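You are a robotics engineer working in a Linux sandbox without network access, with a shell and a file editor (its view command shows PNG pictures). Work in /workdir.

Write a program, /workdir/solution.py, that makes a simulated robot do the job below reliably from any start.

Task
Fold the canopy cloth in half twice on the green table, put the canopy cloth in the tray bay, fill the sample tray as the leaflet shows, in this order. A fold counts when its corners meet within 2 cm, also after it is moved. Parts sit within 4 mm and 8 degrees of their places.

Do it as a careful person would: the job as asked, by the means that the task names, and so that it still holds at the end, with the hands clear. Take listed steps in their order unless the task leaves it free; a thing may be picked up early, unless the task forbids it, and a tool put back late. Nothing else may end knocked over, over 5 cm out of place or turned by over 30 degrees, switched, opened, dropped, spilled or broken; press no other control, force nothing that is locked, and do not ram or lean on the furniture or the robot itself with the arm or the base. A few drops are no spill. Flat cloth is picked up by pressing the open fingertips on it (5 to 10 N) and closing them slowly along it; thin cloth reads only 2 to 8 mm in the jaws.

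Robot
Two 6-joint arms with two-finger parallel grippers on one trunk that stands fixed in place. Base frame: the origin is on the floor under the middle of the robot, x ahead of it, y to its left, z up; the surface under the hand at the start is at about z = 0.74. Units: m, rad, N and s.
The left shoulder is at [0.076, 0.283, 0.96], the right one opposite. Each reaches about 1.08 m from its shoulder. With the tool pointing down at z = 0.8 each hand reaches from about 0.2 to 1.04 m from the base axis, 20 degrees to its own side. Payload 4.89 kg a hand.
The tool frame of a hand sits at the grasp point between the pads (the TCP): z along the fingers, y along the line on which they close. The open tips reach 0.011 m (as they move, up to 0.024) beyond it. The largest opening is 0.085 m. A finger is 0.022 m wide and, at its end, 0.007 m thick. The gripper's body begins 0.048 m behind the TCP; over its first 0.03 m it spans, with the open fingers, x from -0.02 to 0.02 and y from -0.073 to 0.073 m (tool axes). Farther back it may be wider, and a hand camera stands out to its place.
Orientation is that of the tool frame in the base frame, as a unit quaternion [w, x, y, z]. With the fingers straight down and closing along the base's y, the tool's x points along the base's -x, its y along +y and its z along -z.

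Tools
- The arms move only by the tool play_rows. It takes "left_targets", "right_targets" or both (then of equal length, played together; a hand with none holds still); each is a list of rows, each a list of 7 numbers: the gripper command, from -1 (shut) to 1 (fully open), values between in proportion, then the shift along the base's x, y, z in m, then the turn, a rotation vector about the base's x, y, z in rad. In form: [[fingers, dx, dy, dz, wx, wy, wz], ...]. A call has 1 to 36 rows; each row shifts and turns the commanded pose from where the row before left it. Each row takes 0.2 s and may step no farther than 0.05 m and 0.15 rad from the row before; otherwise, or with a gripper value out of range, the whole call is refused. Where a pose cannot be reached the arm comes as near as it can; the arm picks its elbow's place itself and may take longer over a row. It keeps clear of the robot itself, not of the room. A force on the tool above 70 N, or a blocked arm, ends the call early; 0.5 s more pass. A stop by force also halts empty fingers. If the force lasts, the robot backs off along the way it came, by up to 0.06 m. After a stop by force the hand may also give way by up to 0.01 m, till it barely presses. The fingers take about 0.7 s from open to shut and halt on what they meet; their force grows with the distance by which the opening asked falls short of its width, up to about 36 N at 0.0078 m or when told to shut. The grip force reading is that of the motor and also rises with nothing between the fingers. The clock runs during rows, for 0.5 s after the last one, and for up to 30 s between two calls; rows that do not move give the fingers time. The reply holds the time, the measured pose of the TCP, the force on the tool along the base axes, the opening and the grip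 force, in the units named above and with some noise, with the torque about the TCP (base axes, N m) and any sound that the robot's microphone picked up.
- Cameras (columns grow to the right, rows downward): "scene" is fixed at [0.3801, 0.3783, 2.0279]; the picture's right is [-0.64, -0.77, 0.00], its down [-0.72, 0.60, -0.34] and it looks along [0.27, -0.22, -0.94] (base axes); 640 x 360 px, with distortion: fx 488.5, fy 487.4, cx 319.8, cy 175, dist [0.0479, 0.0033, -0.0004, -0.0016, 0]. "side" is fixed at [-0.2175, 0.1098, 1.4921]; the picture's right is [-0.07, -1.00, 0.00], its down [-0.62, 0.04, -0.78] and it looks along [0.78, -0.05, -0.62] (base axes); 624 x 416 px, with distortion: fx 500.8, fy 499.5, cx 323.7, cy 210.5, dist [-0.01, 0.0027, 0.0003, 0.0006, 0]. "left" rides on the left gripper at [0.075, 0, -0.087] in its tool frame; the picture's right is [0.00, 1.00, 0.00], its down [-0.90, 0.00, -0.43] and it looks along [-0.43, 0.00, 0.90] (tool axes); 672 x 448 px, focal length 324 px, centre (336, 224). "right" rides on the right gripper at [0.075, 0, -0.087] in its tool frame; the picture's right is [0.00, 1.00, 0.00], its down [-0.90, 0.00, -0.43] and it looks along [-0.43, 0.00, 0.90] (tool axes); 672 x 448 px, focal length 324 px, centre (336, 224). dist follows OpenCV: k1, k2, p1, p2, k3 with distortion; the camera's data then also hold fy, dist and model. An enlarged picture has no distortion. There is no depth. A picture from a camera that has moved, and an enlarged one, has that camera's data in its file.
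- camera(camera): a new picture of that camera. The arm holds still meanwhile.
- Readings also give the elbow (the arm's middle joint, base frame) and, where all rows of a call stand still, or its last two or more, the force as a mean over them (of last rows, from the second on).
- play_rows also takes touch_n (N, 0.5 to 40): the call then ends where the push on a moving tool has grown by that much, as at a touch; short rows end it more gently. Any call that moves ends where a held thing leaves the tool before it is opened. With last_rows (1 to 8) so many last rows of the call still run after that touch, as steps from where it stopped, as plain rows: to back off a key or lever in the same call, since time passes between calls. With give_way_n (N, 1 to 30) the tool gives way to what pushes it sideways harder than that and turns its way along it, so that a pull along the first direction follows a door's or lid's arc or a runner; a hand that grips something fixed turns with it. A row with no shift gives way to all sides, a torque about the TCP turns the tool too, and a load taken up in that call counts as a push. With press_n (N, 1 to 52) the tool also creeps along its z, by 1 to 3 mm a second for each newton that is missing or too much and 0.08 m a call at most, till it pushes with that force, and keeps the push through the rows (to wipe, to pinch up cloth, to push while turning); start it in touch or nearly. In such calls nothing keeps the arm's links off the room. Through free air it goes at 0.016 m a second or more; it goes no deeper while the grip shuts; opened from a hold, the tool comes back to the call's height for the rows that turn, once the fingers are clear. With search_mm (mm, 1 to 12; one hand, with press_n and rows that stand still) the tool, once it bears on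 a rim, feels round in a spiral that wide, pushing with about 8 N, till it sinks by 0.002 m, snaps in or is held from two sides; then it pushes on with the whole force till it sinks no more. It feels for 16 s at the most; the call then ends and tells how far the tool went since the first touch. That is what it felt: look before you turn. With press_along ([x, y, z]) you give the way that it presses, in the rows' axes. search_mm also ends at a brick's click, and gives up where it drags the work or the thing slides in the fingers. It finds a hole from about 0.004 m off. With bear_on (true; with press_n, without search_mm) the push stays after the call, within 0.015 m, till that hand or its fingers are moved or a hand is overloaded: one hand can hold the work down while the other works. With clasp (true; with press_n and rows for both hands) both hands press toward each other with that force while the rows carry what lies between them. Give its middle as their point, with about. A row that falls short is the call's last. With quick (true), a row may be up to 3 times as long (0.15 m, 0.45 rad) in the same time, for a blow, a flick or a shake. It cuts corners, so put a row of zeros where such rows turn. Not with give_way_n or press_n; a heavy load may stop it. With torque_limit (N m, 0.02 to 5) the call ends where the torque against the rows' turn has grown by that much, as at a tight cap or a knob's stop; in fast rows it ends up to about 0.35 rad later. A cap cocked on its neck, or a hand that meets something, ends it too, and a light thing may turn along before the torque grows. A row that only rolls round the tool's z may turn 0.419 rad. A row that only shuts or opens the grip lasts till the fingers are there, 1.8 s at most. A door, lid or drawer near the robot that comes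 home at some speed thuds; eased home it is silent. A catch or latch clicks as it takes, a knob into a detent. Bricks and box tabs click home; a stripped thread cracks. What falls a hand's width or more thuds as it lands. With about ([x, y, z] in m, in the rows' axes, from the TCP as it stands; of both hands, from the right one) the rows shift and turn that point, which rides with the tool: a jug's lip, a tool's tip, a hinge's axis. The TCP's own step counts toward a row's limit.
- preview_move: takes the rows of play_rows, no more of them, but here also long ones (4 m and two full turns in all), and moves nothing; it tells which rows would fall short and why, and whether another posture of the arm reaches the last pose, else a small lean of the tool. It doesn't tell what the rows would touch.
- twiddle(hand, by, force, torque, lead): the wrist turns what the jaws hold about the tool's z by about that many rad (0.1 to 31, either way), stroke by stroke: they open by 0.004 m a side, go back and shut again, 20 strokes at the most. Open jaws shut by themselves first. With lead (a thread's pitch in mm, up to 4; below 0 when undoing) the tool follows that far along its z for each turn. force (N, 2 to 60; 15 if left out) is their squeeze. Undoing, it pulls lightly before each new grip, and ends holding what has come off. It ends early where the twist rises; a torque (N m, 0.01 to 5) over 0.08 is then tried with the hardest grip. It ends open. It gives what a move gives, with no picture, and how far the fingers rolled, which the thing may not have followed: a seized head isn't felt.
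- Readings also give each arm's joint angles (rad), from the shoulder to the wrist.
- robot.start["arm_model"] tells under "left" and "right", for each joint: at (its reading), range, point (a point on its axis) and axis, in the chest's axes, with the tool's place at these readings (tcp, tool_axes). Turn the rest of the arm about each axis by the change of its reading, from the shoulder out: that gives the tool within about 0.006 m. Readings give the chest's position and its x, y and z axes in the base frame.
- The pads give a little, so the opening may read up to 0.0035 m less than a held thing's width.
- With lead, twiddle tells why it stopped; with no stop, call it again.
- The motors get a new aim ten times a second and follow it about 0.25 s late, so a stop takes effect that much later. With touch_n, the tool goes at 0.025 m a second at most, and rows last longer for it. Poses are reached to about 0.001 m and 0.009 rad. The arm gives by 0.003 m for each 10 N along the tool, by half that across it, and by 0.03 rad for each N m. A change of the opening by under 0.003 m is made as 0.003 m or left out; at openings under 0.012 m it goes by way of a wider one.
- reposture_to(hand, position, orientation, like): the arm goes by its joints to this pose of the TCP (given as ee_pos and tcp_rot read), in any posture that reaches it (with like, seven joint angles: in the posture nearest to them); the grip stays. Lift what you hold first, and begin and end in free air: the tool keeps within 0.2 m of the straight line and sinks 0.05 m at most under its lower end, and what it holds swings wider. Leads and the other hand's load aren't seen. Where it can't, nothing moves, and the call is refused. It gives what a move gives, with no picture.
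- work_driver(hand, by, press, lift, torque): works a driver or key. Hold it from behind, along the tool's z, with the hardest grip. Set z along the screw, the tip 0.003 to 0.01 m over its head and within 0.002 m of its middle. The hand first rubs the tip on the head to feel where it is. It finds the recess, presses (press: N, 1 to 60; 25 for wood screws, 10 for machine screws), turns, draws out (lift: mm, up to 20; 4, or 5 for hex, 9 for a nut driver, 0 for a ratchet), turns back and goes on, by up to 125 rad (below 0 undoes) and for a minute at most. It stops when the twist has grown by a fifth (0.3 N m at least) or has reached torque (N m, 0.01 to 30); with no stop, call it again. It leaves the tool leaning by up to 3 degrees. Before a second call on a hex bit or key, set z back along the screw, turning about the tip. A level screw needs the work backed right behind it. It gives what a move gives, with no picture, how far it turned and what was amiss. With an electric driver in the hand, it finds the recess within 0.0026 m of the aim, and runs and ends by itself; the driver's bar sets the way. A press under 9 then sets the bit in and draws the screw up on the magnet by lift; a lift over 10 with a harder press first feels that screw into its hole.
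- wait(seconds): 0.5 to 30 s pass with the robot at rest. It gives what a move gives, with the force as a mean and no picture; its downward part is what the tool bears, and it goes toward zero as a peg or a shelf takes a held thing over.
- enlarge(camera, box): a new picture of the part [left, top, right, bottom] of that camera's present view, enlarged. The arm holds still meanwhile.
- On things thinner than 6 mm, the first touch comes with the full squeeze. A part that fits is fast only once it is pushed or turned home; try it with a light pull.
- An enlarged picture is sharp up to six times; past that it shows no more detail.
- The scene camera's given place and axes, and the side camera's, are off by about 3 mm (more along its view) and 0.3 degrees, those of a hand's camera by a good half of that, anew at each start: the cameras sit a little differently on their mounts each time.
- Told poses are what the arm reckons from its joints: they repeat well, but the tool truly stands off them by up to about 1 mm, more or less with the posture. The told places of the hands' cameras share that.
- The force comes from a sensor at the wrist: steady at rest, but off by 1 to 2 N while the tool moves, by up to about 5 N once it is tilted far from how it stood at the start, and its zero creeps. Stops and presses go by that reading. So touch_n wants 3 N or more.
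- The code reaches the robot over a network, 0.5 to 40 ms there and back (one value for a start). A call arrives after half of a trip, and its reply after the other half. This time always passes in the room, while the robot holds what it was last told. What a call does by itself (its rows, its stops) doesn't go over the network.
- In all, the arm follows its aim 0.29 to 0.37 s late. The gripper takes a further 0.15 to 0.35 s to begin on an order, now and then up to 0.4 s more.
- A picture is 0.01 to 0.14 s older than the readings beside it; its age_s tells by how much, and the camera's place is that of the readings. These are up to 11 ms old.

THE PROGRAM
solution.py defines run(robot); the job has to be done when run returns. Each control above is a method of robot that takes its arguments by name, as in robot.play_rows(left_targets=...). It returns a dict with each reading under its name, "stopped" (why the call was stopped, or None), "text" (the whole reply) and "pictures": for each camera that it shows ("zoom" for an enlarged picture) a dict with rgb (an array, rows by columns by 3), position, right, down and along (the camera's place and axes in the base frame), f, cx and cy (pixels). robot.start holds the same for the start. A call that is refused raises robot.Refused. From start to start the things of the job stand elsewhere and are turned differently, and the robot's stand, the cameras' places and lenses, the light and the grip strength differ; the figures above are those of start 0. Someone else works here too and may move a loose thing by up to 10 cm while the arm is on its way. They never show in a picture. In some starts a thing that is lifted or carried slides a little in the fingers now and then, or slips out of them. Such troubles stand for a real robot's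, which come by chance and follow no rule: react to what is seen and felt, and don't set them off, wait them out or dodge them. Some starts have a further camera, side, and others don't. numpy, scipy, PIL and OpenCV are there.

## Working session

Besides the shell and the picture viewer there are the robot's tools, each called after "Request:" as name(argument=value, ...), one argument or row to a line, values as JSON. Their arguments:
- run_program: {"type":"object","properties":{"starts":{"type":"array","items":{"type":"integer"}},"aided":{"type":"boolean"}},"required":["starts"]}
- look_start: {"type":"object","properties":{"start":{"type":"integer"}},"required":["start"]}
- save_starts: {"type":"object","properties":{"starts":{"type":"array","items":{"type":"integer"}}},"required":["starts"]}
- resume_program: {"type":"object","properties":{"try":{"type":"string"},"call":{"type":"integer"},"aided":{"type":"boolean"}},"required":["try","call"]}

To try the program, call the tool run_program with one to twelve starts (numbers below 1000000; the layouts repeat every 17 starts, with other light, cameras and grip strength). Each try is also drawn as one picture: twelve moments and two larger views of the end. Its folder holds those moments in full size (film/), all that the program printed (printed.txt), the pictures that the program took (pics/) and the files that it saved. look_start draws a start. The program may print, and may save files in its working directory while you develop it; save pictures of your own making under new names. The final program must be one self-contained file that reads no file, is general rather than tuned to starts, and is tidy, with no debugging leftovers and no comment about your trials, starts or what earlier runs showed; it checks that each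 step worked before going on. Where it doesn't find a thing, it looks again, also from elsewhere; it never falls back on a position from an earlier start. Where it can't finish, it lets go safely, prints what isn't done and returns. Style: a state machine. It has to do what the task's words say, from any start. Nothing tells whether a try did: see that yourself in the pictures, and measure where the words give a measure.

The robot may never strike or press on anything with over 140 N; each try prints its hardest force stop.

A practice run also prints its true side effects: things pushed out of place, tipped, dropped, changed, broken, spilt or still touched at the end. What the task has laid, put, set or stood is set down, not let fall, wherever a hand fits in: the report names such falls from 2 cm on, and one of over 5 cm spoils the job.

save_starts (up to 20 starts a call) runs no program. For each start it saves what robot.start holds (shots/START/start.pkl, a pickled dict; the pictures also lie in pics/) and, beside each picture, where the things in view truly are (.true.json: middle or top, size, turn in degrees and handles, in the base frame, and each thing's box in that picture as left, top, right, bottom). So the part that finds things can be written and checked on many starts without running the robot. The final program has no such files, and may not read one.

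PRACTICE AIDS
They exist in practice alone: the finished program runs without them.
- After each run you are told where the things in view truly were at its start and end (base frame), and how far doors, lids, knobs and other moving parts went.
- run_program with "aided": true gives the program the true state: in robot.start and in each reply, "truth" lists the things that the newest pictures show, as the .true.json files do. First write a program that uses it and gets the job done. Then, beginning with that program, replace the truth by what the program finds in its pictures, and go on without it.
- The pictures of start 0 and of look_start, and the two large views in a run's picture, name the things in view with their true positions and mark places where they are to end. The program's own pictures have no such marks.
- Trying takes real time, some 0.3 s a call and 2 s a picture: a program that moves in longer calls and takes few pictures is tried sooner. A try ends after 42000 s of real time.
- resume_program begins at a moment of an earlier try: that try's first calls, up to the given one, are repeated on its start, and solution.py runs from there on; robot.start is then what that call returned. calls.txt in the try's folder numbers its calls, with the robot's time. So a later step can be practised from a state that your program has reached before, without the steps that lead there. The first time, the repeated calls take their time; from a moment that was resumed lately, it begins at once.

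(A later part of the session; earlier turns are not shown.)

```bash
cd /workdir && cat src/a_base.py src/g_job.py src/dbg.py src/x_cloth.py
```

```text
import collections
import copy
import functools
import itertools

import cv2
import numpy as np
from scipy import ndimage, optimize
from scipy.spatial.transform import Rotation

HANDS = ("left", "right")
OUTWARD = {"left": -1.0, "right": 1.0}
UP = np.array([0.0, 0.0, 1.0])
FINGERS_DOWN = Rotation.from_quat([0, 1, 0, 0])
JAW_MAX = 0.085
LENS = np.array([0.075, 0.0, -0.087])
SIGHT = np.array([-0.18, 0.0, 0.984])


# ---------------------------------------------------------------- geometry

def norm(v):
    return float(np.linalg.norm(v))


def unit(v):
    v = np.asarray(v, float)
    return v / max(norm(v), 1e-9)


def wrap(angle, period=2 * np.pi):
    return (angle + period / 2) % period - period / 2


def heading(v):
    return float(np.arctan2(v[1], v[0]))


def toward(angle):
    return np.array([np.cos(angle), np.sin(angle)])


def left_of(v):
    return np.array([-v[1], v[0]])


def turned(v, angle):
    return np.asarray(v) @ np.array([toward(angle), left_of(toward(angle))])


def at(xy, z):
    return np.array([xy[0], xy[1], z], float)


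def inside(points, size, centre=(0.0, 0.0)):
    return (np.abs(np.asarray(points)[..., :2] - centre) <= np.asarray(size) / 2).all(-1)


class Frame:
    """A level frame, given by its origin and turn in the frame that it is based on."""

    def __init__(self, origin, yaw):
        self.origin = np.array(origin, float)
        self.yaw = float(yaw)
        self.axes = Rotation.from_euler("z", yaw).as_matrix()

    def to_base(self, p):
        return self.origin + np.asarray(p) @ self.axes.T

    def from_base(self, p):
        return (np.asarray(p) - self.origin) @ self.axes

    def nudged(self, x, y, yaw, z=0.0):
        return Frame(self.origin + [x, y, z], self.yaw + yaw)


class Pose:
    """A tool pose: place, turn about the upright, and the lean of the fingers.

    With no lean the hand's camera sits opposite to toward(yaw) and the jaws
    close across it. The lean is a level vector: where the fingers point, in rad.
    """

    def __init__(self, p, yaw, lean=(0.0, 0.0)):
        self.p = np.array(p, float)
        self.yaw = float(yaw)
        self.lean = np.array(lean, float)
        tilt = Rotation.from_rotvec([self.lean[1], -self.lean[0], 0.0])
        self.rot = tilt * Rotation.from_rotvec(self.yaw * UP) * FINGERS_DOWN
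        self.axes = self.rot.as_matrix()

    @staticmethod
    def of(p, rot):
        z = rot.apply(UP)
        lean = unit(z[:2]) * np.arccos(np.clip(-z[2], -1, 1))
        level = Rotation.from_rotvec([-lean[1], lean[0], 0.0]) * rot
        return Pose(p, heading(level.apply([-1.0, 0, 0])), lean)

    def moved(self, shift):
        return Pose(self.p + shift, self.yaw, self.lean)

    def backed(self, distance):
        return self.moved(-distance * self.axes[:, 2])

    def placed(self, p):
        return Pose(p, self.yaw, self.lean)

    def blend(self, other, s):
        return Pose(self.p + s * (other.p - self.p), self.yaw + s * (other.yaw - self.yaw),
                    self.lean + s * (other.lean - self.lean))


class View:
    """A picture with its camera's data, in a given frame."""

    def __init__(self, picture, frame):
        self.rgb = np.asarray(picture["rgb"])
        self.height, self.width = self.rgb.shape[:2]
        self.eye = frame.from_base(picture["position"])
        axes = np.array([picture[k] for k in ("right", "down", "along")], float) @ frame.axes
        self.axes = Rotation.from_matrix(axes).as_matrix()
        self.focal = np.array([picture["f"], picture.get("fy", picture["f"])], float)
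        self.centre = np.array([picture["cx"], picture["cy"]], float) - 0.5
        self.dist = np.array(picture.get("dist", np.zeros(5)), float)
        self.free = np.pad(np.ones((self.height - 4, self.width - 4), np.uint8), 2)

    def remounted(self, error):
        """The same picture from a camera that is shifted and turned by error, in its own axes."""
        view = copy.copy(self)
        view.eye = self.eye + error[:3] @ self.axes
        view.axes = Rotation.from_rotvec(error[3:]).as_matrix() @ self.axes
        return view

    def _bend(self, n):
        k1, k2, p1, p2, k3 = self.dist[:5]
        x, y = n[..., 0], n[..., 1]
        r2 = np.minimum(x * x + y * y, 3.0)
        k = 1 + r2 * (k1 + r2 * (k2 + r2 * k3))
        return np.stack([x * k + 2 * p1 * x * y + p2 * (r2 + 2 * x * x),
                         y * k + p1 * (r2 + 2 * y * y) + 2 * p2 * x * y], -1)

    def pixel(self, points):
        c = (np.asarray(points, float) - self.eye) @ self.axes.T
        n = c[..., :2] / np.maximum(c[..., 2:], 1e-4)
        return (self._bend(n) if self.dist.any() else n) * self.focal + self.centre

    def ray(self, pixels):
        seen = (np.asarray(pixels, float) - self.centre) / self.focal
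        n = seen
        if self.dist.any():
            for _ in range(6):
                n = n + seen - self._bend(n)
        return np.concatenate([n, np.ones_like(n[..., :1])], -1) @ self.axes

    def ground(self, pixels, z=0.0):
        ray = self.ray(pixels)
        return self.eye + ray * ((z - self.eye[2]) / ray[..., 2:])

    def shows(self, points):
        uv = np.round(np.clip(self.pixel(points), 0, [self.width - 1, self.height - 1])).astype(int)
        return self.free[uv[..., 1], uv[..., 0]] > 0

    def frames(self, points):
        """Whether all the points lie well before the camera, and some of them in its picture."""
        size = np.array([self.width, self.height])
        return ((points - self.eye) @ self.axes[2]).min() > 0.07 and inside(self.pixel(points), size, size / 2).any()

    def without(self, things):
        """The same picture, in which these things count as not seen."""
        view = copy.copy(self)
        view.free = self.free.copy()
        for thing in things:
            view.hide(thing.points())
        return view

    def box(self, points):
        """The part of the picture to enlarge for these points."""
        uv = self.pixel(points)
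        size = np.array([self.width, self.height])
        half = size / 2 * np.clip((np.ptp(uv, axis=0) / size).max(), 1 / 6, 1)
        centre = np.clip((uv.min(0) + uv.max(0)) / 2, half, size - half)
        return [*(centre - half), *(centre + half)]

    def hide(self, points):
        """Marks what lies behind the hull of these points as not seen."""
        points = points[(points - self.eye) @ self.axes[2] > 0.01]
        if len(points) > 2:
            hull = cv2.convexHull(np.clip(self.pixel(points), -9999, 9999).astype(np.int32))
            cv2.fillConvexPoly(self.free, hull, 0)
            cv2.polylines(self.free, [hull], True, 0, int(self.focal[0] / 30))

    def sample(self, points, image=None):
        """The picture's values at a 2-D array of points; 0 outside of it."""
        uv = np.clip(self.pixel(points), -9, 9999).astype(np.float32)
        return cv2.remap(self.rgb if image is None else image, uv[..., 0], uv[..., 1], cv2.INTER_LINEAR)


class Grid:
    """A raster over the table: columns along x, rows along y."""

    def __init__(self, low, high, step):
        self.low, self.step = np.array(low, float), step
        self.size = np.round((np.array(high) - self.low) / step).astype(int) + 1

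    def points(self, z=0.0):
        x, y = np.meshgrid(*(self.low[k] + self.step * np.arange(self.size[k]) for k in (0, 1)))
        return np.stack([x, y, np.full_like(x, z)], -1)

    def cell(self, xy):
        return (np.asarray(xy)[..., :2] - self.low) / self.step

    def place(self, cells):
        return self.low + self.step * np.asarray(cells)

    def read(self, image, xy):
        cells = self.cell(xy)
        return ndimage.map_coordinates(image, [cells[..., 1], cells[..., 0]], order=1, output=float)


class Block:
    """Something in the way: an upright prism over a rectangle with round corners."""

    def __init__(self, centre, size, top, yaw=0.0, radius=0.0):
        self.centre, self.half = np.array(centre[:2], float), np.array(size, float) / 2
        self.top, self.radius = top, radius
        self.axes = np.array([toward(yaw), left_of(toward(yaw))])

    def beside(self, points):
        out = np.abs((points[..., :2] - self.centre) @ self.axes.T) - self.half
        return np.linalg.norm(np.maximum(out, 0), axis=-1) + np.minimum(out.max(-1), 0) - self.radius

    def points(self):
        corners = self.centre + (self.half + self.radius) * [[1, 1], [1, -1], [-1, -1], [-1, 1]] @ self.axes
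        return np.array([at(xy, z) for xy in corners for z in (0.0, self.top)])

    def gap(self, points):
        beside, above = self.beside(points), points[..., 2] - self.top
        return np.hypot(np.maximum(beside, 0), np.maximum(above, 0)) + np.minimum(np.maximum(beside, above), 0)


# ---------------------------------------------------------------- the robot

def finger_length(opening):
    """How far the fingertips reach beyond the TCP."""
    return float(np.interp(opening, [0, 0.045, 0.065, JAW_MAX], [0.0235, 0.0225, 0.019, 0.012]))


@functools.lru_cache(64)
def hand_outline(opening):
    """Points on the outside of the fingers, and of the rest of the hand, in tool axes."""
    def skin(profile):
        rings = np.vstack([np.linspace(a, b, 5) for a, b in zip(profile, profile[1:])])
        return np.vstack([rings * [x, y, 1] for x in (-1, 0, 1) for y in (-1, 1)])

    half, tip = opening / 2, finger_length(opening)
    knuckle = 0.061 + 0.1 * opening, -0.061 - 0.29 * opening
    fingers = skin([(0.011, half, tip - 0.037), (0.011, half, tip), (0.011, half + 0.007, tip),
                    (0.008, half + 0.013, tip - 0.006), (0.008, half + 0.013, tip - 0.036)])
    body = skin([(0.014, half + 0.014, tip - 0.038), (0.014, half + 0.031, tip - 0.045),
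                 (0.014, *knuckle), (0.037, 0.03, -0.1), (0.037, 0.03, -0.15)])
    palm = skin([(0.019, 0.0, -0.047), (0.019, 0.025, -0.047)])
    camera = [(x, y, z) for x, z in ((0.088, -0.082), (0.066, -0.092), (0.097, -0.103), (-0.052, -0.082))
              for y in (-0.013, 0.013)]
    return fingers, np.vstack([body, palm, camera])


Posture = collections.namedtuple("Posture", "stretch pitch roll spine")


class Arm:
    """What one arm can reach, from the robot's own model of it."""

    THICK = np.array([0.07] * 7 + [0.06, 0.06, 0.05])

    def __init__(self, start, hand):
        model = start["arm_model"][hand]
        point = np.array(model["point"]) + start["chest position"]
        tcp = np.array(model["tcp"]) + start["chest position"]
        across = np.array(model["axis"][1])
        self.root = at(point[0], point[1][2])
        self.upper = norm(np.cross(point[3] - point[1], across))
        self.fore = norm(np.cross(point[4] - point[3], across))
        self.offset = float((point[5] - point[0]) @ across)
        self.wrist = float((point[6] - point[5]) @ np.cross(across, UP))
        self.tool = norm(np.cross(tcp - point[5], model["axis"][5]))

    def posture(self, p, axes):
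        """The share of its length that the arm stretches, the wrist's pitch and roll, and points along the arm."""
        x, _, z = axes.T
        head = p - self.tool * z
        bearing = self.bearing(head)
        ahead = at(toward(bearing), 0)
        outward = unit(np.cross(z, np.cross(UP, ahead)))
        wrist = head - self.wrist * outward
        far, high = (wrist - self.root) @ ahead, wrist[2] - self.root[2]
        span = np.hypot(far, high)
        rise = np.arctan2(high, far) + np.arccos(np.clip(
            (self.upper ** 2 + span ** 2 - self.fore ** 2) / (2 * self.upper * span), -1, 1))
        elbow = self.root + self.upper * (np.cos(rise) * ahead + np.sin(rise) * UP)
        end = self.root + far * ahead + high * UP
        spine = np.vstack([np.linspace(elbow, end, 6), (end + wrist) / 2, wrist, wrist - 0.03 * outward, head])
        roll = np.arctan2(np.cross(-x, outward) @ z, -x @ outward)
        pitch = heading([(end - elbow)[2], (end - elbow) @ ahead]) % (2 * np.pi) + heading([outward @ ahead, outward[2]])
        return Posture(float(span / (self.upper + self.fore)), pitch, float(roll), spine)

    def bearing(self, p):
        w = p - self.root
        return heading(w) - float(np.arcsin(np.clip(self.offset / max(norm(w[:2]), 1e-6), -1, 1)))


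class Rig:
    """Moves and pictures, in the frame of the work place."""

    STRETCH = 0.978
    PITCH = 4.68
    ROLL = 2.9
    FLOORS = ("table", "plate")

    def __init__(self, robot):
        self.robot = robot
        self.last = robot.start
        self.arms = {hand: Arm(robot.start, hand) for hand in HANDS}
        self.jaws = {hand: JAW_MAX for hand in HANDS}
        self.frame = Frame([0, 0, 0], 0)
        self.mounts = {hand: np.zeros(6) for hand in HANDS}
        self.blocks = {}

    def call(self, control, **arguments):
        reply = getattr(self.robot, control)(**arguments)
        if "left_ee_pos" in reply:
            self.last = reply
        return reply

    def view(self, camera, box=None):
        """A new picture, or that part of it enlarged."""
        if box is None:
            picture = self.call("camera", camera=camera)["pictures"][camera]
        else:
            picture = self.call("enlarge", camera=camera, box=[int(round(v)) for v in box])["pictures"]["zoom"]
        view = View(picture, self.frame)
        if camera in HANDS:
            pose = self.pose(camera)
            fingers, body = hand_outline(self.width(camera))
            for part in (fingers, body[body[:, 0] < 0.02]):
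                for side in (-1, 1):
                    view.hide(pose.p + part[part[:, 1] * side >= 0] @ pose.axes.T)
            view = view.remounted(self.mounts[camera])
        return view

    def wait(self, seconds):
        self.call("wait", seconds=seconds)

    def width(self, hand):
        return self.last[hand + "_width"]

    def force(self, hand):
        return np.array(self.last[hand + "_contact_force"]) @ self.frame.axes

    def pose(self, hand):
        w, x, y, z = self.last[hand + "_tcp_rot"]
        rot = Rotation.from_euler("z", -self.frame.yaw) * Rotation.from_quat([x, y, z, w])
        return Pose.of(self.frame.from_base(self.last[hand + "_ee_pos"]), rot)

    def tip(self, hand):
        pose = self.pose(hand)
        return pose.p + finger_length(self.width(hand)) * pose.axes[:, 2]

    def posture(self, hand, pose):
        posture = self.arms[hand].posture(self.frame.to_base(pose.p), self.frame.axes @ pose.axes)
        return posture._replace(spine=self.frame.from_base(posture.spine))

    def bearing(self, hand, p):
        """The yaw at which the hand at p has its camera toward the arm."""
        return self.arms[hand].bearing(self.frame.to_base(p)) - self.frame.yaw

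    def reaches(self, hand, pose):
        posture = self.posture(hand, pose)
        return posture.stretch <= self.STRETCH and posture.pitch <= self.PITCH and abs(posture.roll) <= self.ROLL

    def balls(self, hand, pose, opening):
        """Middles and radii of balls that stand for the arm, the hand and, last, the fingers."""
< truncated lines 382-714 >
        if self.spent("stow", 4):
            return self.give_up("the cloth could not be put in the bay")
        if not self.see_tray(self.scooper.carrier()):
            return self.give_up("the sample tray was not found again")
        if not self.scooper.stow(self.sheet):
            return self.inspect_edge
        self.cloth_place = self.tray.place(BAY)[:2]
        return self.inspect_bay

    def inspect_bay(self):
        if not self.see_cloth(0.35, self.scooper.carrier()) or not inside(self.tray.frame.from_base(at(self.sheet.middle, 0)), BAY_SIZE, BAY):
            return self.inspect_flat
        self.smoother.pat_packet(self.scooper.carrier(), self.sheet)
        self.see_cloth(0.35, self.scooper.carrier())
        return self.survey

    # -- the parts

    def survey(self):
        """Finds the loose parts; after the first time it looks over the tray and the rest of the table too."""
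        rig, filler, again = self.rig, self.filler, self.spent("survey", 1)
        rig.make_way("right", rig.pose("right"))
        views = filler.survey([(0.45, 0.14), (0.45, -0.08), (0.45, -0.29)])
        if again:
            views += filler.survey([(0.2, -0.25), (0.2, -0.05), (-0.03, -0.17)])
            any(filler.see_tray(view, afresh=True) for view in views[3:])
        find_parts(filler.parts, views, self.tray, [rig.blocks["leaflet"]])
        filler.note_places()
        return self.next_part

    def next_part(self):
        part = self.part = next((part for part in self.filler.parts if not part.seated), None)
        if part is None:
            return self.finish
        if self.spent(part.name, 10):
            return self.give_up(f"the {part.name} and the parts after it are not in the tray")
        if part.foot is None:
            return self.survey
        return self.examine_part if part.doubtful else self.sight_part

    def lose_track(self):
        self.part.doubtful = True
        return self.survey

    def sight_part(self):
        filler, part = self.filler, self.part
        self.move = filler.planner.move(part)
        for _ in range(2):
            seen_from = self.move
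            if seen_from is None or not filler.sight(part, seen_from.start):
                return self.lose_track
            if filler.crowded(part) and not self.spent(f"crowded {part.name}", 1):
                return self.survey
            self.move = filler.planner.move(part)
            if self.move and abs(wrap(self.move.start.yaw - seen_from.start.yaw)) < 0.3:
                break
        return self.pick_part

    def examine_part(self):
        filler, part, spot = self.filler, self.part, self.part.middle()
        if not filler.examine(part):
            part.not_at.append(spot)
            return self.lose_track
        part.doubtful = False
        if filler.is_home(part):
            return self.count_part
        self.move = filler.planner.move(part)
        return self.pick_part

    def pick_part(self):
        if self.move is None:
            return self.lose_track
        if self.filler.pick(self.part, self.move.start):
            return self.carry_part
        return self.release_part

    def carry_part(self):
        if self.filler.carry(self.part, self.move):
            return self.seat_part if self.move.seats else self.set_part_down
        if self.filler.holds(self.move.end) and not self.spent(f"stopped {self.part.name}", 2):
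            return self.carry_part
        return self.release_part

    def release_part(self):
        self.filler.release(self.move.start)
        return self.lose_track

    def set_part_down(self):
        self.part.doubtful = not self.part.upright()
        self.filler.lower(self.move)
        self.filler.let_go(self.move.end)
        self.part.take_pose(self.move.goal)
        return self.next_part if self.tray_seen else self.survey

    def seat_part(self):
        filler, part, move, before = self.filler, self.part, self.move, self.tray.frame
        part.foot = move.goal.foot + self.rig.pose("right").p - move.end.on(move.goal).p
        self.tray_seen = filler.see_tray(self.rig.view("right")) or self.spent(f"tray for {part.name}", 1)
        end = move.end._replace(yaw=move.end.yaw + wrap(self.tray.frame.yaw - before.yaw))
        self.move = move._replace(end=end, goal=filler.planner.home(part))
        if self.tray_seen and filler.insert(self.move):
            filler.let_go(end)
            return self.check_seat
        aside = filler.holds(end) and filler.planner.aside(part, self.move)
        self.move = aside or self.move
        return self.carry_part if aside else self.release_part

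    def check_seat(self):
        filler, part = self.filler, self.part
        part.take_pose(self.move.goal)
        shown = filler.sight(part, self.move.end)
        filler.see_tray(filler.wide)
        if shown and filler.is_home(part):
            return self.count_part
        part.doubtful = True
        return self.next_part

    def count_part(self):
        self.part.seated = True
        self.tray.open.discard(self.part.socket)
        self.filler.note_places()
        return self.next_part

    def finish(self):
        rig = self.rig
        rig.move({hand: [rig.rest(hand)] for hand in HANDS})
        for reason in self.undone:
            print("Not done:", reason)


def run(robot):
    Job(robot).run()

import pickle, os, traceback
np.set_printoptions(precision=3, suppress=True, linewidth=200)
def start_no():
    try: return int(os.getcwd().split('start')[-1].split('_')[0].split('/')[0])
    except ValueError: return 0
PlainRig = Rig
class Rig(PlainRig):
    def __init__(s, robot):
        PlainRig.__init__(s, robot); s.T = {}; s.n = 0; s.log = []; s.notes = open('notes.txt', 'w')
        for t in robot.start.get('truth') or []: s.T[t['name']] = t
        for h in HANDS: s.jaws[h] = s.width(h)
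    def note(s, *a):
        print(s.n, round(s.last['time']), *a, file=s.notes, flush=True)
    def view(s, camera, box=None):
        v = PlainRig.view(s, camera, box)
        d = dict(v.__dict__); d['rgb'] = cv2.imencode('.png', v.rgb)[1]; d['free'] = cv2.imencode('.png', v.free)[1]
        T = {k: {a: (s.frame.from_base(b) if a in ('centre', 'top', 'own_corners') else b) for a, b in t.items()} for k, t in s.T.items()}
        pickle.dump((d, T, s.frame.yaw, {h: (s.pose(h).p, s.pose(h).yaw, s.pose(h).lean, s.width(h)) for h in HANDS}), open('view_%03d_%s.pkl' % (s.n, camera), 'wb'))
        return v
    def call(s, c, **k):
        r = PlainRig.call(s, c, **k); s.n += 1
        for t in r.get('truth') or []: s.T[t['name']] = t
        if c == 'play_rows':
            s.note(' '.join('%s %s F%s w%.1f' % (h[0], (s.tip(h) * 1000).round(), s.force(h).round(), s.width(h) * 1000) for h in HANDS if h + '_targets' in k), [x for x in k if 'targets' not in x])
            for l in r['text'].split('\n'):
                if not l.startswith(('time', 'left_', 'right_', 'chest', 'left joints', 'right joints')) and 'as much as was asked' not in l: s.note('  !', l[:200])
        return r
    def corners(s):
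        return s.frame.from_base(s.T['canopy cloth']['own_corners']) if 'canopy cloth' in s.T else None
    def cloth(s):
        if 'canopy cloth' not in s.T: return ''
        c = s.T['canopy cloth']; C = s.corners(); D = np.sort(np.linalg.norm(C[:, None] - C, axis=-1)[np.triu_indices(4, 1)])
        return '%s top%d pairs%s' % ((C * 1000).round().astype(int).tolist(), (c['top_z'] - .74) * 1000, (D[[0, 1, 5]] * 1000).round().astype(int).tolist())
    def snap(s, sh, tag):
        s.note('SNAP', tag, s.cloth(), *(('area%.2f' % (sh.area / SIDE ** 2), 'sides', (sh.sides() * 1000).round(), 'flaws', (sh.flaws() * 1000).round() if sh.area > .84 * SIDE ** 2 else '') if sh.found else ()))
        pickle.dump((sh.__dict__ | {'grid': sh.grid.__dict__, 'stripes': sh.stripes.astype(np.float16), 'depth': None}, s.corners()), open('snap_%03d_%s.pkl' % (s.n, tag), 'wb'))
PlainFolder = Folder
class Folder(PlainFolder):
    def _centred(s, grip, sheet, view):
        pose = grip.pose; q = PlainFolder._centred(s, grip, sheet, view); s.rig.note('CENTRE', ((q.p - pose.p) * 1000).round(1), 'lean', q.lean, s.rig.cloth()); return q
    def pinch(s, grips, **k):
        ok = PlainFolder.pinch(s, grips, **k)
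        for h in grips: s.rig.view(h)
        s.rig.note('PINCHED', s.rig.cloth()); return ok
    def _lay_poses(s, hand, x, scale):
        r = PlainFolder._lay_poses(s, hand, x, scale); s.rig.note('LAY', hand, r and [p.lean for p in r[3:]]); return r
class Smoother(Smoother):
    def _sweep(s, xy, way, first, last, lean, force):
        s.rig.note('SWEEP', 'brush' if lean else 'stretch', first); super()._sweep(xy, way, first, last, lean, force)
PlainScooper = Scooper
class Scooper(PlainScooper):
    def spied(s, method, *a):
        rig = s.rig; play = rig.play; rig.note('FRONT', s.front, s.depth, s.overhang(a[0]), a[0].slant())
        def spy(rows, **k):
            ok = play(rows, **k); h = list(rows)[0]
            if rig.jaws[h] < 0.03 and len(rows) == 1: rig.view(h); rig.note('   ', rig.cloth())
            return ok
        rig.play = spy
        try: return method(s, *a)
        finally: del rig.play
    def stow(s, *a): return s.spied(PlainScooper.stow, *a)
    def fold(s, *a): return s.spied(PlainScooper.fold, *a)
PlainFiller = Filler
import time
class Planner(Planner):
    def move(s, part):
        t = time.process_time(); m = super().move(part)
        s.rig.note('PLAN', part.name, '%.1fs' % (time.process_time() - t), *((np.array(m.start), np.array(m.end[:2]), 'seat' if m.seats else m.goal.foot, 'tilt%d' % np.degrees(m.goal.tilt())) if m else ('NONE',))); return m
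    def way(s, part, move):
        t = time.process_time(); w = super().way(part, move)
        s.rig.note('WAY', '%.1fs' % (time.process_time() - t), len(w), (np.array([p.p for p in w[::max(1, len(w) // 7)]]) * 1000).round().astype(int).tolist()); return w
class Filler(PlainFiller):
    def truth(s, part):
        t = s.rig.T.get(part.name.replace(' ', ' sample '))
        return (s.rig.frame.from_base(t['centre']), np.radians(t['yaw']) - s.rig.frame.yaw, t['tilt']) if t else (np.zeros(3), 0, 0)
    def err(s, part):
        c, yaw, tilt = s.truth(part)
        if part.foot is None: return 'none'
        return '%s%s%s' % (((part.placed([0, 0, part.kind.height / 2]) - c) * 1000).round(1), '' if part.turn is None else ' turn%d' % np.degrees(wrap(part.turn - yaw, part.kind.period)), ' tilt%d/%d' % (np.degrees(part.tilt()), tilt) if tilt or part.tilt() else '')
    def note_places(s):
        c = s.rig.blocks.get('cloth'); PlainFiller.note_places(s)
        if c: s.rig.blocks['cloth'] = c
    def sight(s, part, grip):
        ok = PlainFiller.sight(s, part, grip); s.rig.note('SIGHT', part.name, ok, '%.2f' % s.score, s.err(part), (part.foot * 1000).round()); return ok
    def examine(s, part):
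        ok = PlainFiller.examine(s, part); s.rig.note('EXAMINE', part.name, ok, '%.2f' % s.score, s.err(part), (part.foot * 1000).round(), part.axes[:, 2]); return ok
    def pick(s, part, grip):
        ok = PlainFiller.pick(s, part, grip); s.rig.note('PICK', part.name, ok, 'w%.1f' % (s.rig.width('right') * 1000)); return ok
    def see_tray(s, *a, **k):
        ok = PlainFiller.see_tray(s, *a, **k); t = s.rig.T.get('sample tray', {'centre': np.zeros(3)})
        s.rig.note('TRAY', ok, (s.tray.frame.origin * 1000).round(1), round(np.degrees(s.tray.frame.yaw), 2), 'true', (s.rig.frame.from_base(t['centre']) * 1000).round(1)); return ok
    def insert(s, move):
        part = [p for p in s.parts if p.name == move.goal.name][0]
        s.rig.note('HELD', part.name, s.err(part))
        ok = PlainFiller.insert(s, move); s.rig.note('INSERT', part.name, ok, ((s.rig.pose('right').p - move.end.on(move.goal).p) * 1000).round(1)); return ok
plain_end = strip_end
def strip_end(view, frame):
    f = plain_end(view, frame); print('END', ((f.origin - frame.origin) * 1000).round(), (f.origin * 1000).round(), round(f.yaw, 2), file=open('end.txt', 'a')); return f
def run_no():
    try: return int(os.getcwd().split('/')[-1][:3])
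    except ValueError: return 0
def resumed(robot):
    J = DJob(robot); rig = J.rig
    rig.call('camera', camera='scene'); t = rig.T['green table']; yaw = np.radians(t['yaw'])
    rig.frame = Frame(t['top'], wrap(yaw + np.pi * (np.array(t['top'][:2]) @ left_of(toward(yaw)) < 0)))
    J.tray.frame = Frame([0.225, -0.118, 0], 0)
    rig.blocks.update({'table': Block((0, 0), TABLE, 0.0), 'parts': Block((0.475, 0.0), (0.26, 0.66), 0.08), 'tray': J.tray.block()})
    t = rig.T.get('leaflet'); rig.blocks['leaflet'] = Leaflet(Frame(at(rig.frame.from_base(t['centre']) - [0, 0.0965, 0], 0), np.radians(t['yaw']) - rig.frame.yaw)) if t else Leaflet(Frame([0.12, 0.095, 0], 0))
    if rig.corners() is None: rig.view('left')
    J.cloth_place = rig.corners().mean(0)[:2]
    return J
LIMIT = 800
class DJob(Job):
    def see_cloth(s, *a):
        ok = Job.see_cloth(s, *a); s.rig.snap(s.sheet, s.before + '-' + s.now)
        if ok: s.hist.append('%.2f' % (s.sheet.area / SIDE ** 2) + ('/' + ','.join('%d' % round(f * 1000) for f in s.sheet.flaws()) if s.sheet.area > .84 * SIDE ** 2 else ''))
        if s.now not in ('inspect_flat',) and s.rig.cloth(): s.hist.append(s.rig.cloth().split('pairs')[1].replace(' ', ''))
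        return ok
    def run(s, state=None, stop=()):
        state = state or s.find_work_place; s.hist = []; s.now = ''
        try:
            while state and state.__name__ not in stop:
                s.before, s.now = s.now, state.__name__; s.rig.note('STATE', s.now, s.rig.mounts if s.before == 'calibrate' else '')
                if s.now not in ('inspect_flat', 'inspect_strip', 'inspect_edge', 'inspect_packet', 'inspect_bay', 'find_work_place', 'find_tray', 'calibrate', 'spread'): s.hist.append({'bring_to_edge': 'e ', 'smooth': s.due and 'erbo'[s.due[0][0]] + str(s.due[0][1]), 'centre': 'c ', 'square_up': 'SQ%d' % (s.sheet.skew() * 1000 if s.now == 'square_up' else 0), 'turn_over': 'FLIP', 'sight_part': '.', 'pick_part': 'p', 'seat_part': 'S', 'set_part_down': 'A', 'next_part': '', 'carry_part': '', 'check_seat': '', 'count_part': '|', 'examine_part': 'E', 'release_part': '!', 'lose_track': '?'}.get(s.now, ' ' + s.now + ' '))
                state = state()
                if state in (s.spread, s.turn_over) and s.rig.last['time'] > LIMIT: s.hist.append('TIMEOUT'); break
                if s.now == 'survey': s.rig.note('SURVEY', *[p.name + ' ' + s.filler.err(p) + ';' for p in s.filler.parts if not p.seated])
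                if s.now == 'spread': s.hist.append('s' if s.spreader.slid else 'P%d' % len(s.spreader.known) if s.spreader.laid else 'miss')
        except Exception: print(traceback.format_exc()[-900:])
        print(' '.join(''.join(h if len(h) < 2 and h != 's' else ' ' + h + ' ' for h in s.hist).split()))
def run(robot):
    DJob(robot).run()
def run(robot):
    DJob(robot).run(stop=("survey",))
```

```bash
cd /workdir && sed -n 375,491p src/a_base.py && sed -n 1,240p src/g_job.py
```

```text
    def reaches(self, hand, pose):
        posture = self.posture(hand, pose)
        return posture.stretch <= self.STRETCH and posture.pitch <= self.PITCH and abs(posture.roll) <= self.ROLL

    def balls(self, hand, pose, opening):
        """Middles and radii of balls that stand for the arm, the hand and, last, the fingers."""
        fingers, body = (pose.p + points @ pose.axes.T for points in hand_outline(opening))
        return np.vstack([self.posture(hand, pose).spine, body, fingers]), np.pad(Arm.THICK, (0, len(body) + len(fingers)))

    def room(self, hand, pose, opening=0.0, without=()):
        """The least gap between the hand or its arm and the known things; fingers may touch what is worked on."""
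        (points, thick), fingers = self.balls(hand, pose, opening), len(hand_outline(opening)[0])
        return min((float((block.gap(points) - thick)[:-fingers if name in self.FLOORS else None].min())
                    for name, block in self.blocks.items() if name not in without), default=1.0)

    def room_along(self, hand, path):
        """The least room on the way from where the hand is through these poses."""
        poses = [self.unwound(hand, pose) for pose in [self.pose(hand), *path]]
        return min(self.room(hand, a.blend(b, s), self.jaws[hand])
                   for a, b in zip(poses, poses[1:]) for s in np.linspace(0.1, 1, 10))

    def apart(self, poses, opening=0.0):
        """The least gap between the two arms at these poses."""
        (left, thick), (right, _) = (self.balls(hand, poses[hand], opening) for hand in HANDS)
        return float((np.linalg.norm(left[:, None] - right, axis=-1) - thick[:, None] - thick).min())

    def tipped(self, hand, tip, yaw, lean=(0.0, 0.0), way=None, opening=0.0, most=1.1):
        """The pose with the fingertips at tip that leans no farther along way than the reach needs, or None."""
        way = toward(self.bearing(hand, tip)) if way is None else way
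        for more in np.arange(0.0, most, 0.04):
            pose = Pose(tip, yaw, np.asarray(lean) + more * way)
            pose = pose.moved(-finger_length(opening) * pose.axes[:, 2])
            if self.reaches(hand, pose):
                return pose
        return None

    def facing(self, hand, target, distance, yaw=None, sight=SIGHT, pitch=0.0):
        """The steepest pose from which the hand's camera has the target along sight, in the tool's axes."""
        way = self.bearing(hand, target)
        yaw = way if yaw is None else yaw
        for lean in np.arange(0.0, 1.1, 0.05):
            pose = Pose(target, yaw, pitch * toward(yaw) + lean * toward(way))
            pose = pose.moved(-pose.axes @ (LENS + distance * sight))
            if self.reaches(hand, pose):
                break
        return pose

    def unwound(self, hand, pose):
        """The pose with its yaw counted the way that the wrist can roll."""
        bearing = self.bearing(hand, pose.p)
        return Pose(pose.p, bearing + wrap(pose.yaw - bearing), pose.lean)

    def move(self, paths, speed=0.22, turn=0.7, jaws=None, **options):
        """Takes each hand through its list of poses, both in step; True unless it was stopped."""
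        for hand, opening in (jaws or {}).items():
            self.jaws[hand] = opening
        paths = {hand: [self.unwound(hand, pose) for pose in [self.pose(hand)] + list(path)]
                 for hand, path in paths.items()}
        legs = len(next(iter(paths.values()))) - 1
        spans = [max(max(norm(p[k + 1].p - p[k].p) / speed,
                         (abs(p[k + 1].yaw - p[k].yaw) + norm(p[k + 1].lean - p[k].lean)) / turn, 1e-6)
                     for p in paths.values()) for k in range(legs)]
        ends = np.concatenate([[0], np.cumsum(spans)])
        count = int(np.ceil(ends[-1] / 0.2))
        pace = np.ones(count) if count < 3 else np.array([0.35, 0.75] + [1.0] * (count - 2) + [0.7, 0.3])
        marks = np.interp(np.cumsum(pace) / pace.sum() * ends[-1], ends, np.arange(legs + 1))
        rows = {}
        for hand, path in paths.items():
            poses = [path[0]]
            for mark in marks:
                k = min(int(mark), legs - 1)
                poses.append(path[k].blend(path[k + 1], mark - k))
            rows[hand] = [self.row(hand, b.p - a.p, (b.rot * a.rot.inv()).as_rotvec())
                          for a, b in zip(poses, poses[1:])]
        return self.play(rows, **options)

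    def insist(self, paths, **options):
        """A move that goes on to its last poses if it was stopped only because something left a hand."""
        if not self.move(paths, **options) and "left the tool" in self.last["text"]:
            self.move({hand: path[-1:] for hand, path in paths.items()}, **options)

    def go(self, hand, *poses, jaws=None, **options):
        return self.move({hand: poses}, jaws=None if jaws is None else {hand: jaws}, **options)

    def rest(self, hand):
        """A pose in which the hand is out of the other's way."""
        root = self.frame.from_base(self.arms[hand].root)[:2]
        p = at(root + 0.48 * unit([0.6 * OUTWARD[hand], -0.15] - root), 0.3)
        return self.tipped(hand, p, self.bearing(hand, p))

    def make_way(self, hand, pose, jaws=None):
        """Takes the hand to a pose in free air, and the other hand to its rest."""
        other = HANDS[hand == "left"]
        paths = {hand: [pose]}
        if norm(self.pose(other).p - self.rest(other).p) > 0.02:
            paths[other] = [self.rest(other)]
            if norm((self.pose(other).p - pose.p)[:2]) < 0.25:
                self.move({other: paths.pop(other)})
        return self.move(paths, jaws=None if jaws is None else {hand: jaws})

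    def row(self, hand, shift=(0, 0, 0), spin=(0, 0, 0), jaws=None):
        opening = self.jaws[hand] if jaws is None else jaws
        command = np.clip(2 * opening / JAW_MAX - 1, -1, 1)
        return [float(v) for v in (command, *self.frame.axes @ shift, *self.frame.axes @ spin)]

    def play(self, rows, **options):
        count = len(next(iter(rows.values())))
        for first in range(0, count, 36):
            part = {hand + "_targets": r[first:first + 36] for hand, r in rows.items()}
            if self.call("play_rows", **part, **options)["stopped"]:
                return False
        return True

    def set_jaws(self, jaws):
        self.jaws.update(jaws)
        self.play({hand: [self.row(hand)] for hand in jaws})


# ---------------------------------------------------------------- the job

class Job:
    """The state machine: each state does one step, checks it and returns the next state."""

    OVERVIEW = (121, 0, 551, 287)

    def __init__(self, robot):
        self.rig = Rig(robot)
        self.tray = Tray()
        self.spreader = Spreader(self.rig, self.tray)
        self.smoother = Smoother(self.rig, self.tray)
        self.folder = Folder(self.rig, self.tray)
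        self.scooper = Scooper(self.rig, self.tray)
        self.filler = Filler(self.rig, self.tray)
        self.part = self.move = None
        self.sheet = self.at_edge = None
        self.turn = 0.0
        self.cloth_place = np.array([-0.06, -0.13])
        self.remedies = ((self.smoother.ease_out, 0.0065), (self.smoother.stretch_out, 0.0085),
                         (self.smoother.brush_out, 0.0095), (self.smoother.pat_out, 0.0065))
        self.due, self.treated = [], collections.Counter()
        self.tray_seen = True
        self.tries = collections.Counter()
        self.undone = []

    def run(self):
        state = self.find_work_place
        while state:
            state = state()

    def spent(self, step, most):
        """Counts a try at this step; True once there have been too many."""
        self.tries[step] += 1
        return self.tries[step] > most

    def give_up(self, reason):
        self.undone.append(reason)
        return self.finish

    # -- the work place

    def find_work_place(self):
        rig = self.rig
        views = [View(rig.robot.start["pictures"]["scene"], rig.frame)]
        frame = find_table(views)
        if frame is None:
            rig.move({hand: [rig.pose(hand).moved(0.15 * UP)] for hand in HANDS})
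            frame = find_table([rig.view(camera) for camera in rig.robot.start["pictures"]])
        if frame is None:
            self.undone.append("the green table was not found")
            return None
        rig.frame = frame
        rig.blocks["table"] = Block((0, 0), TABLE, 0.0)
        rig.blocks["parts"] = Block((0.475, 0.0), (0.26, 0.66), 0.08)
        rig.move({hand: [rig.pose(hand).moved(max(0.32 - rig.pose(hand).p[2], 0) * UP)] for hand in HANDS})
        return self.find_tray

    def find_tray(self):
        rig = self.rig
        for target in ((0.1, -0.08), (0.25, -0.12), (-0.1, -0.1)):
            rig.make_way("left", rig.facing("left", at(target, 0), 0.62, np.pi / 2), JAW_MAX)
            error = table_error(rig.view("left"))
            if error:
                rig.frame = Frame(rig.frame.to_base(error.origin), rig.frame.yaw + error.yaw)
            view = rig.view("left")
            leaflet = Leaflet.search(view)
            if leaflet and self.tray.search(view):
                rig.blocks["leaflet"] = leaflet
                return self.calibrate
        return self.give_up("the sample tray and its leaflet were not found")

    def calibrate(self):
        """Finds how each hand's camera sits on its mount, from pictures of the sockets from several sides."""
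        rig = self.rig
        for hand in HANDS:
            target, views = self.tray.place([0.0, -0.085], PLATE), []
            for turn, distance in ((-1.2, 0.42), (-1.2, 0.24), (0.0, 0.24), (1.2, 0.24)):
                rig.make_way(hand, rig.facing(hand, target, distance, rig.bearing(hand, target) + turn), JAW_MAX)
                views.append(rig.view(hand))
            rig.mounts[hand] = self.tray.calibrate(views)
        rig.blocks["tray"] = self.tray.block()
        return self.inspect_flat

    def see_tray(self, hand):
        """Brings the tray's place up to date, from farther off if need be; False if it is not found."""
        rig = self.rig
        for distance in (0.35, 0.6):
            rig.make_way(hand, rig.facing(hand, self.tray.place([0.0, -0.06]), distance), JAW_MAX)
            view = rig.view(hand)
            if self.tray.follow(view, (0.008, 0.004, 0.002)) or self.tray.search(view):
                rig.blocks["tray"] = self.tray.block()
                return True
        return False

    # -- the cloth

    def see_cloth(self, distance=0.6, hand="left"):
        """Looks at the cloth from over it, from elsewhere if need be; False if it is not found."""
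        rig = self.rig
        places = [self.cloth_place, (-0.05, -0.15), (0.2, -0.1), (-0.3, -0.1)]
        for _ in range(6):
            if not places:
                break
            place = places.pop(0)
            rig.make_way(hand, rig.facing(hand, at(place, 0), distance, np.pi / 2), JAW_MAX)
            self.sheet = Sheet(rig.view(hand, self.OVERVIEW), place, 0.28, self.tray)
            if self.sheet.found:
                self.cloth_place = self.sheet.middle
                if self.sheet.whole or norm(self.sheet.middle - place) < 0.01 and distance >= 0.6:
                    return True
                places.insert(0, self.sheet.middle)
            distance = 0.6
        return self.sheet.found

    def inspect_flat(self):
        if not self.see_cloth():
            return self.give_up("the cloth was not found")
        sheet = self.sheet
        if not sheet.open or self.spreader.slid:
            return self.spread
        flaws = sheet.flaws()
        if flaws.max() > 0.04 and not self.spreader.stalled:
            return self.spread
        if not self.folder.in_place(sheet):
            return self.centre
        self.due = [(step, k) for step, (_, least) in enumerate(self.remedies)
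                    for k, flaw in enumerate(flaws) if step >= self.treated[k] and flaw > least]
        if self.due:
            return self.smooth
        if flaws.max() > 0.0095 + 0.001 * self.tries["turn over"]:
            return self.turn_over
        if not sheet.measures(SIDE, SIDE, 0.02):
            return self.spread
        return self.square_up if abs(sheet.skew()) > 0.011 and self.treated["pulls"] < 2 else self.fold_once

    def spread(self):
        place = None if self.spent("spread", 45) else self.spreader.advance(self.sheet)
        if place is None:
            return self.give_up("the cloth could not be spread out")
        self.treated.clear()
        self.cloth_place = place
        return self.inspect_flat

    def centre(self):
        self.treated["slides"] += 1
        if self.treated["slides"] > 5 or not self.folder.centre(self.sheet):
            return self.spread
        self.cloth_place = self.rig.tip("left")[:2]
        return self.inspect_flat

    def smooth(self):
        step, corner = self.due[0]
        self.remedies[step][0](self.sheet, corner)
        self.treated[corner] = step + 1
        return self.inspect_flat

    def square_up(self):
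        self.smoother.square_up(self.sheet)
        self.treated["pulls"] += 1
        return self.inspect_flat

    def turn_over(self):
        """Brings what is tucked under to the top: the longer part is folded under, and its corners are spread next."""
        if self.spent("turn over", 8):
            return self.give_up("the cloth could not be laid flat")
        if not self.folder.fold(self.sheet, 0.64) or not self.see_cloth():
            return self.inspect_flat
        self.spreader.unfold(self.sheet)
        return self.spread

    def fold_once(self):
        if self.spent("fold", 8):
            return self.give_up("the cloth could not be folded")
        self.treated.clear()
        if not self.folder.fold(self.sheet):
            return self.inspect_flat
        self.spreader.forget()
        self.cloth_place = np.array([self.folder.right_edge() - 0.14, -0.26])
        return self.inspect_strip

    def inspect_strip(self):
        if not self.see_cloth(0.45) or not self.sheet.measures(SIDE, SIDE / 2, 0.018):
            return self.inspect_flat
        self.scooper.choose_place(self.scooper.fold_place(), self.sheet.sides()[[0, 2]].mean())
        self.turn, self.at_edge = np.pi / 2, self.fold_again
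        return self.bring_to_edge

    def bring_to_edge(self):
        if self.spent("edge", 16) or not self.scooper.swing(self.sheet, self.turn):
            return self.give_up("the cloth could not be brought to the table's edge")
        self.cloth_place = self.scooper.goal()
        return self.inspect_edge

    def inspect_edge(self):
        if not self.see_cloth(0.2 + 1.07 * self.scooper.depth):
            return self.inspect_flat
        if norm(self.sheet.middle - self.scooper.goal()) < 0.04:
            self.turn = 0.0
        return self.at_edge if self.scooper.in_place(self.sheet) else self.bring_to_edge

    def fold_again(self):
        if self.spent("fold", 8):
            return self.give_up("the cloth could not be folded a second time")
        if not self.scooper.fold(self.sheet):
            return self.inspect_edge
        self.cloth_place = np.array([self.scooper.x, -0.26])
        return self.inspect_packet

    def inspect_packet(self):
        if not self.see_cloth(0.35):
            return self.inspect_flat
        if self.sheet.measures(SIDE / 2, SIDE, 0.025):
            return self.inspect_edge
        if not self.sheet.measures(SIDE / 2, SIDE / 2, 0.03):
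            return self.inspect_flat
        self.scooper.choose_place(0.0, self.sheet.sides()[[1, 3]].mean())
        self.turn, self.at_edge = np.pi, self.stow
        return self.bring_to_edge

    def stow(self):
        if self.spent("stow", 4):
            return self.give_up("the cloth could not be put in the bay")
        if not self.see_tray(self.scooper.carrier()):
            return self.give_up("the sample tray was not found again")
        if not self.scooper.stow(self.sheet):
            return self.inspect_edge
        self.cloth_place = self.tray.place(BAY)[:2]
        return self.inspect_bay

    def inspect_bay(self):
        if not self.see_cloth(0.35, self.scooper.carrier()) or not inside(self.tray.frame.from_base(at(self.sheet.middle, 0)), BAY_SIZE, BAY):
            return self.inspect_flat
        self.smoother.pat_packet(self.scooper.carrier(), self.sheet)
        self.see_cloth(0.35, self.scooper.carrier())
        return self.survey

    # -- the parts
```

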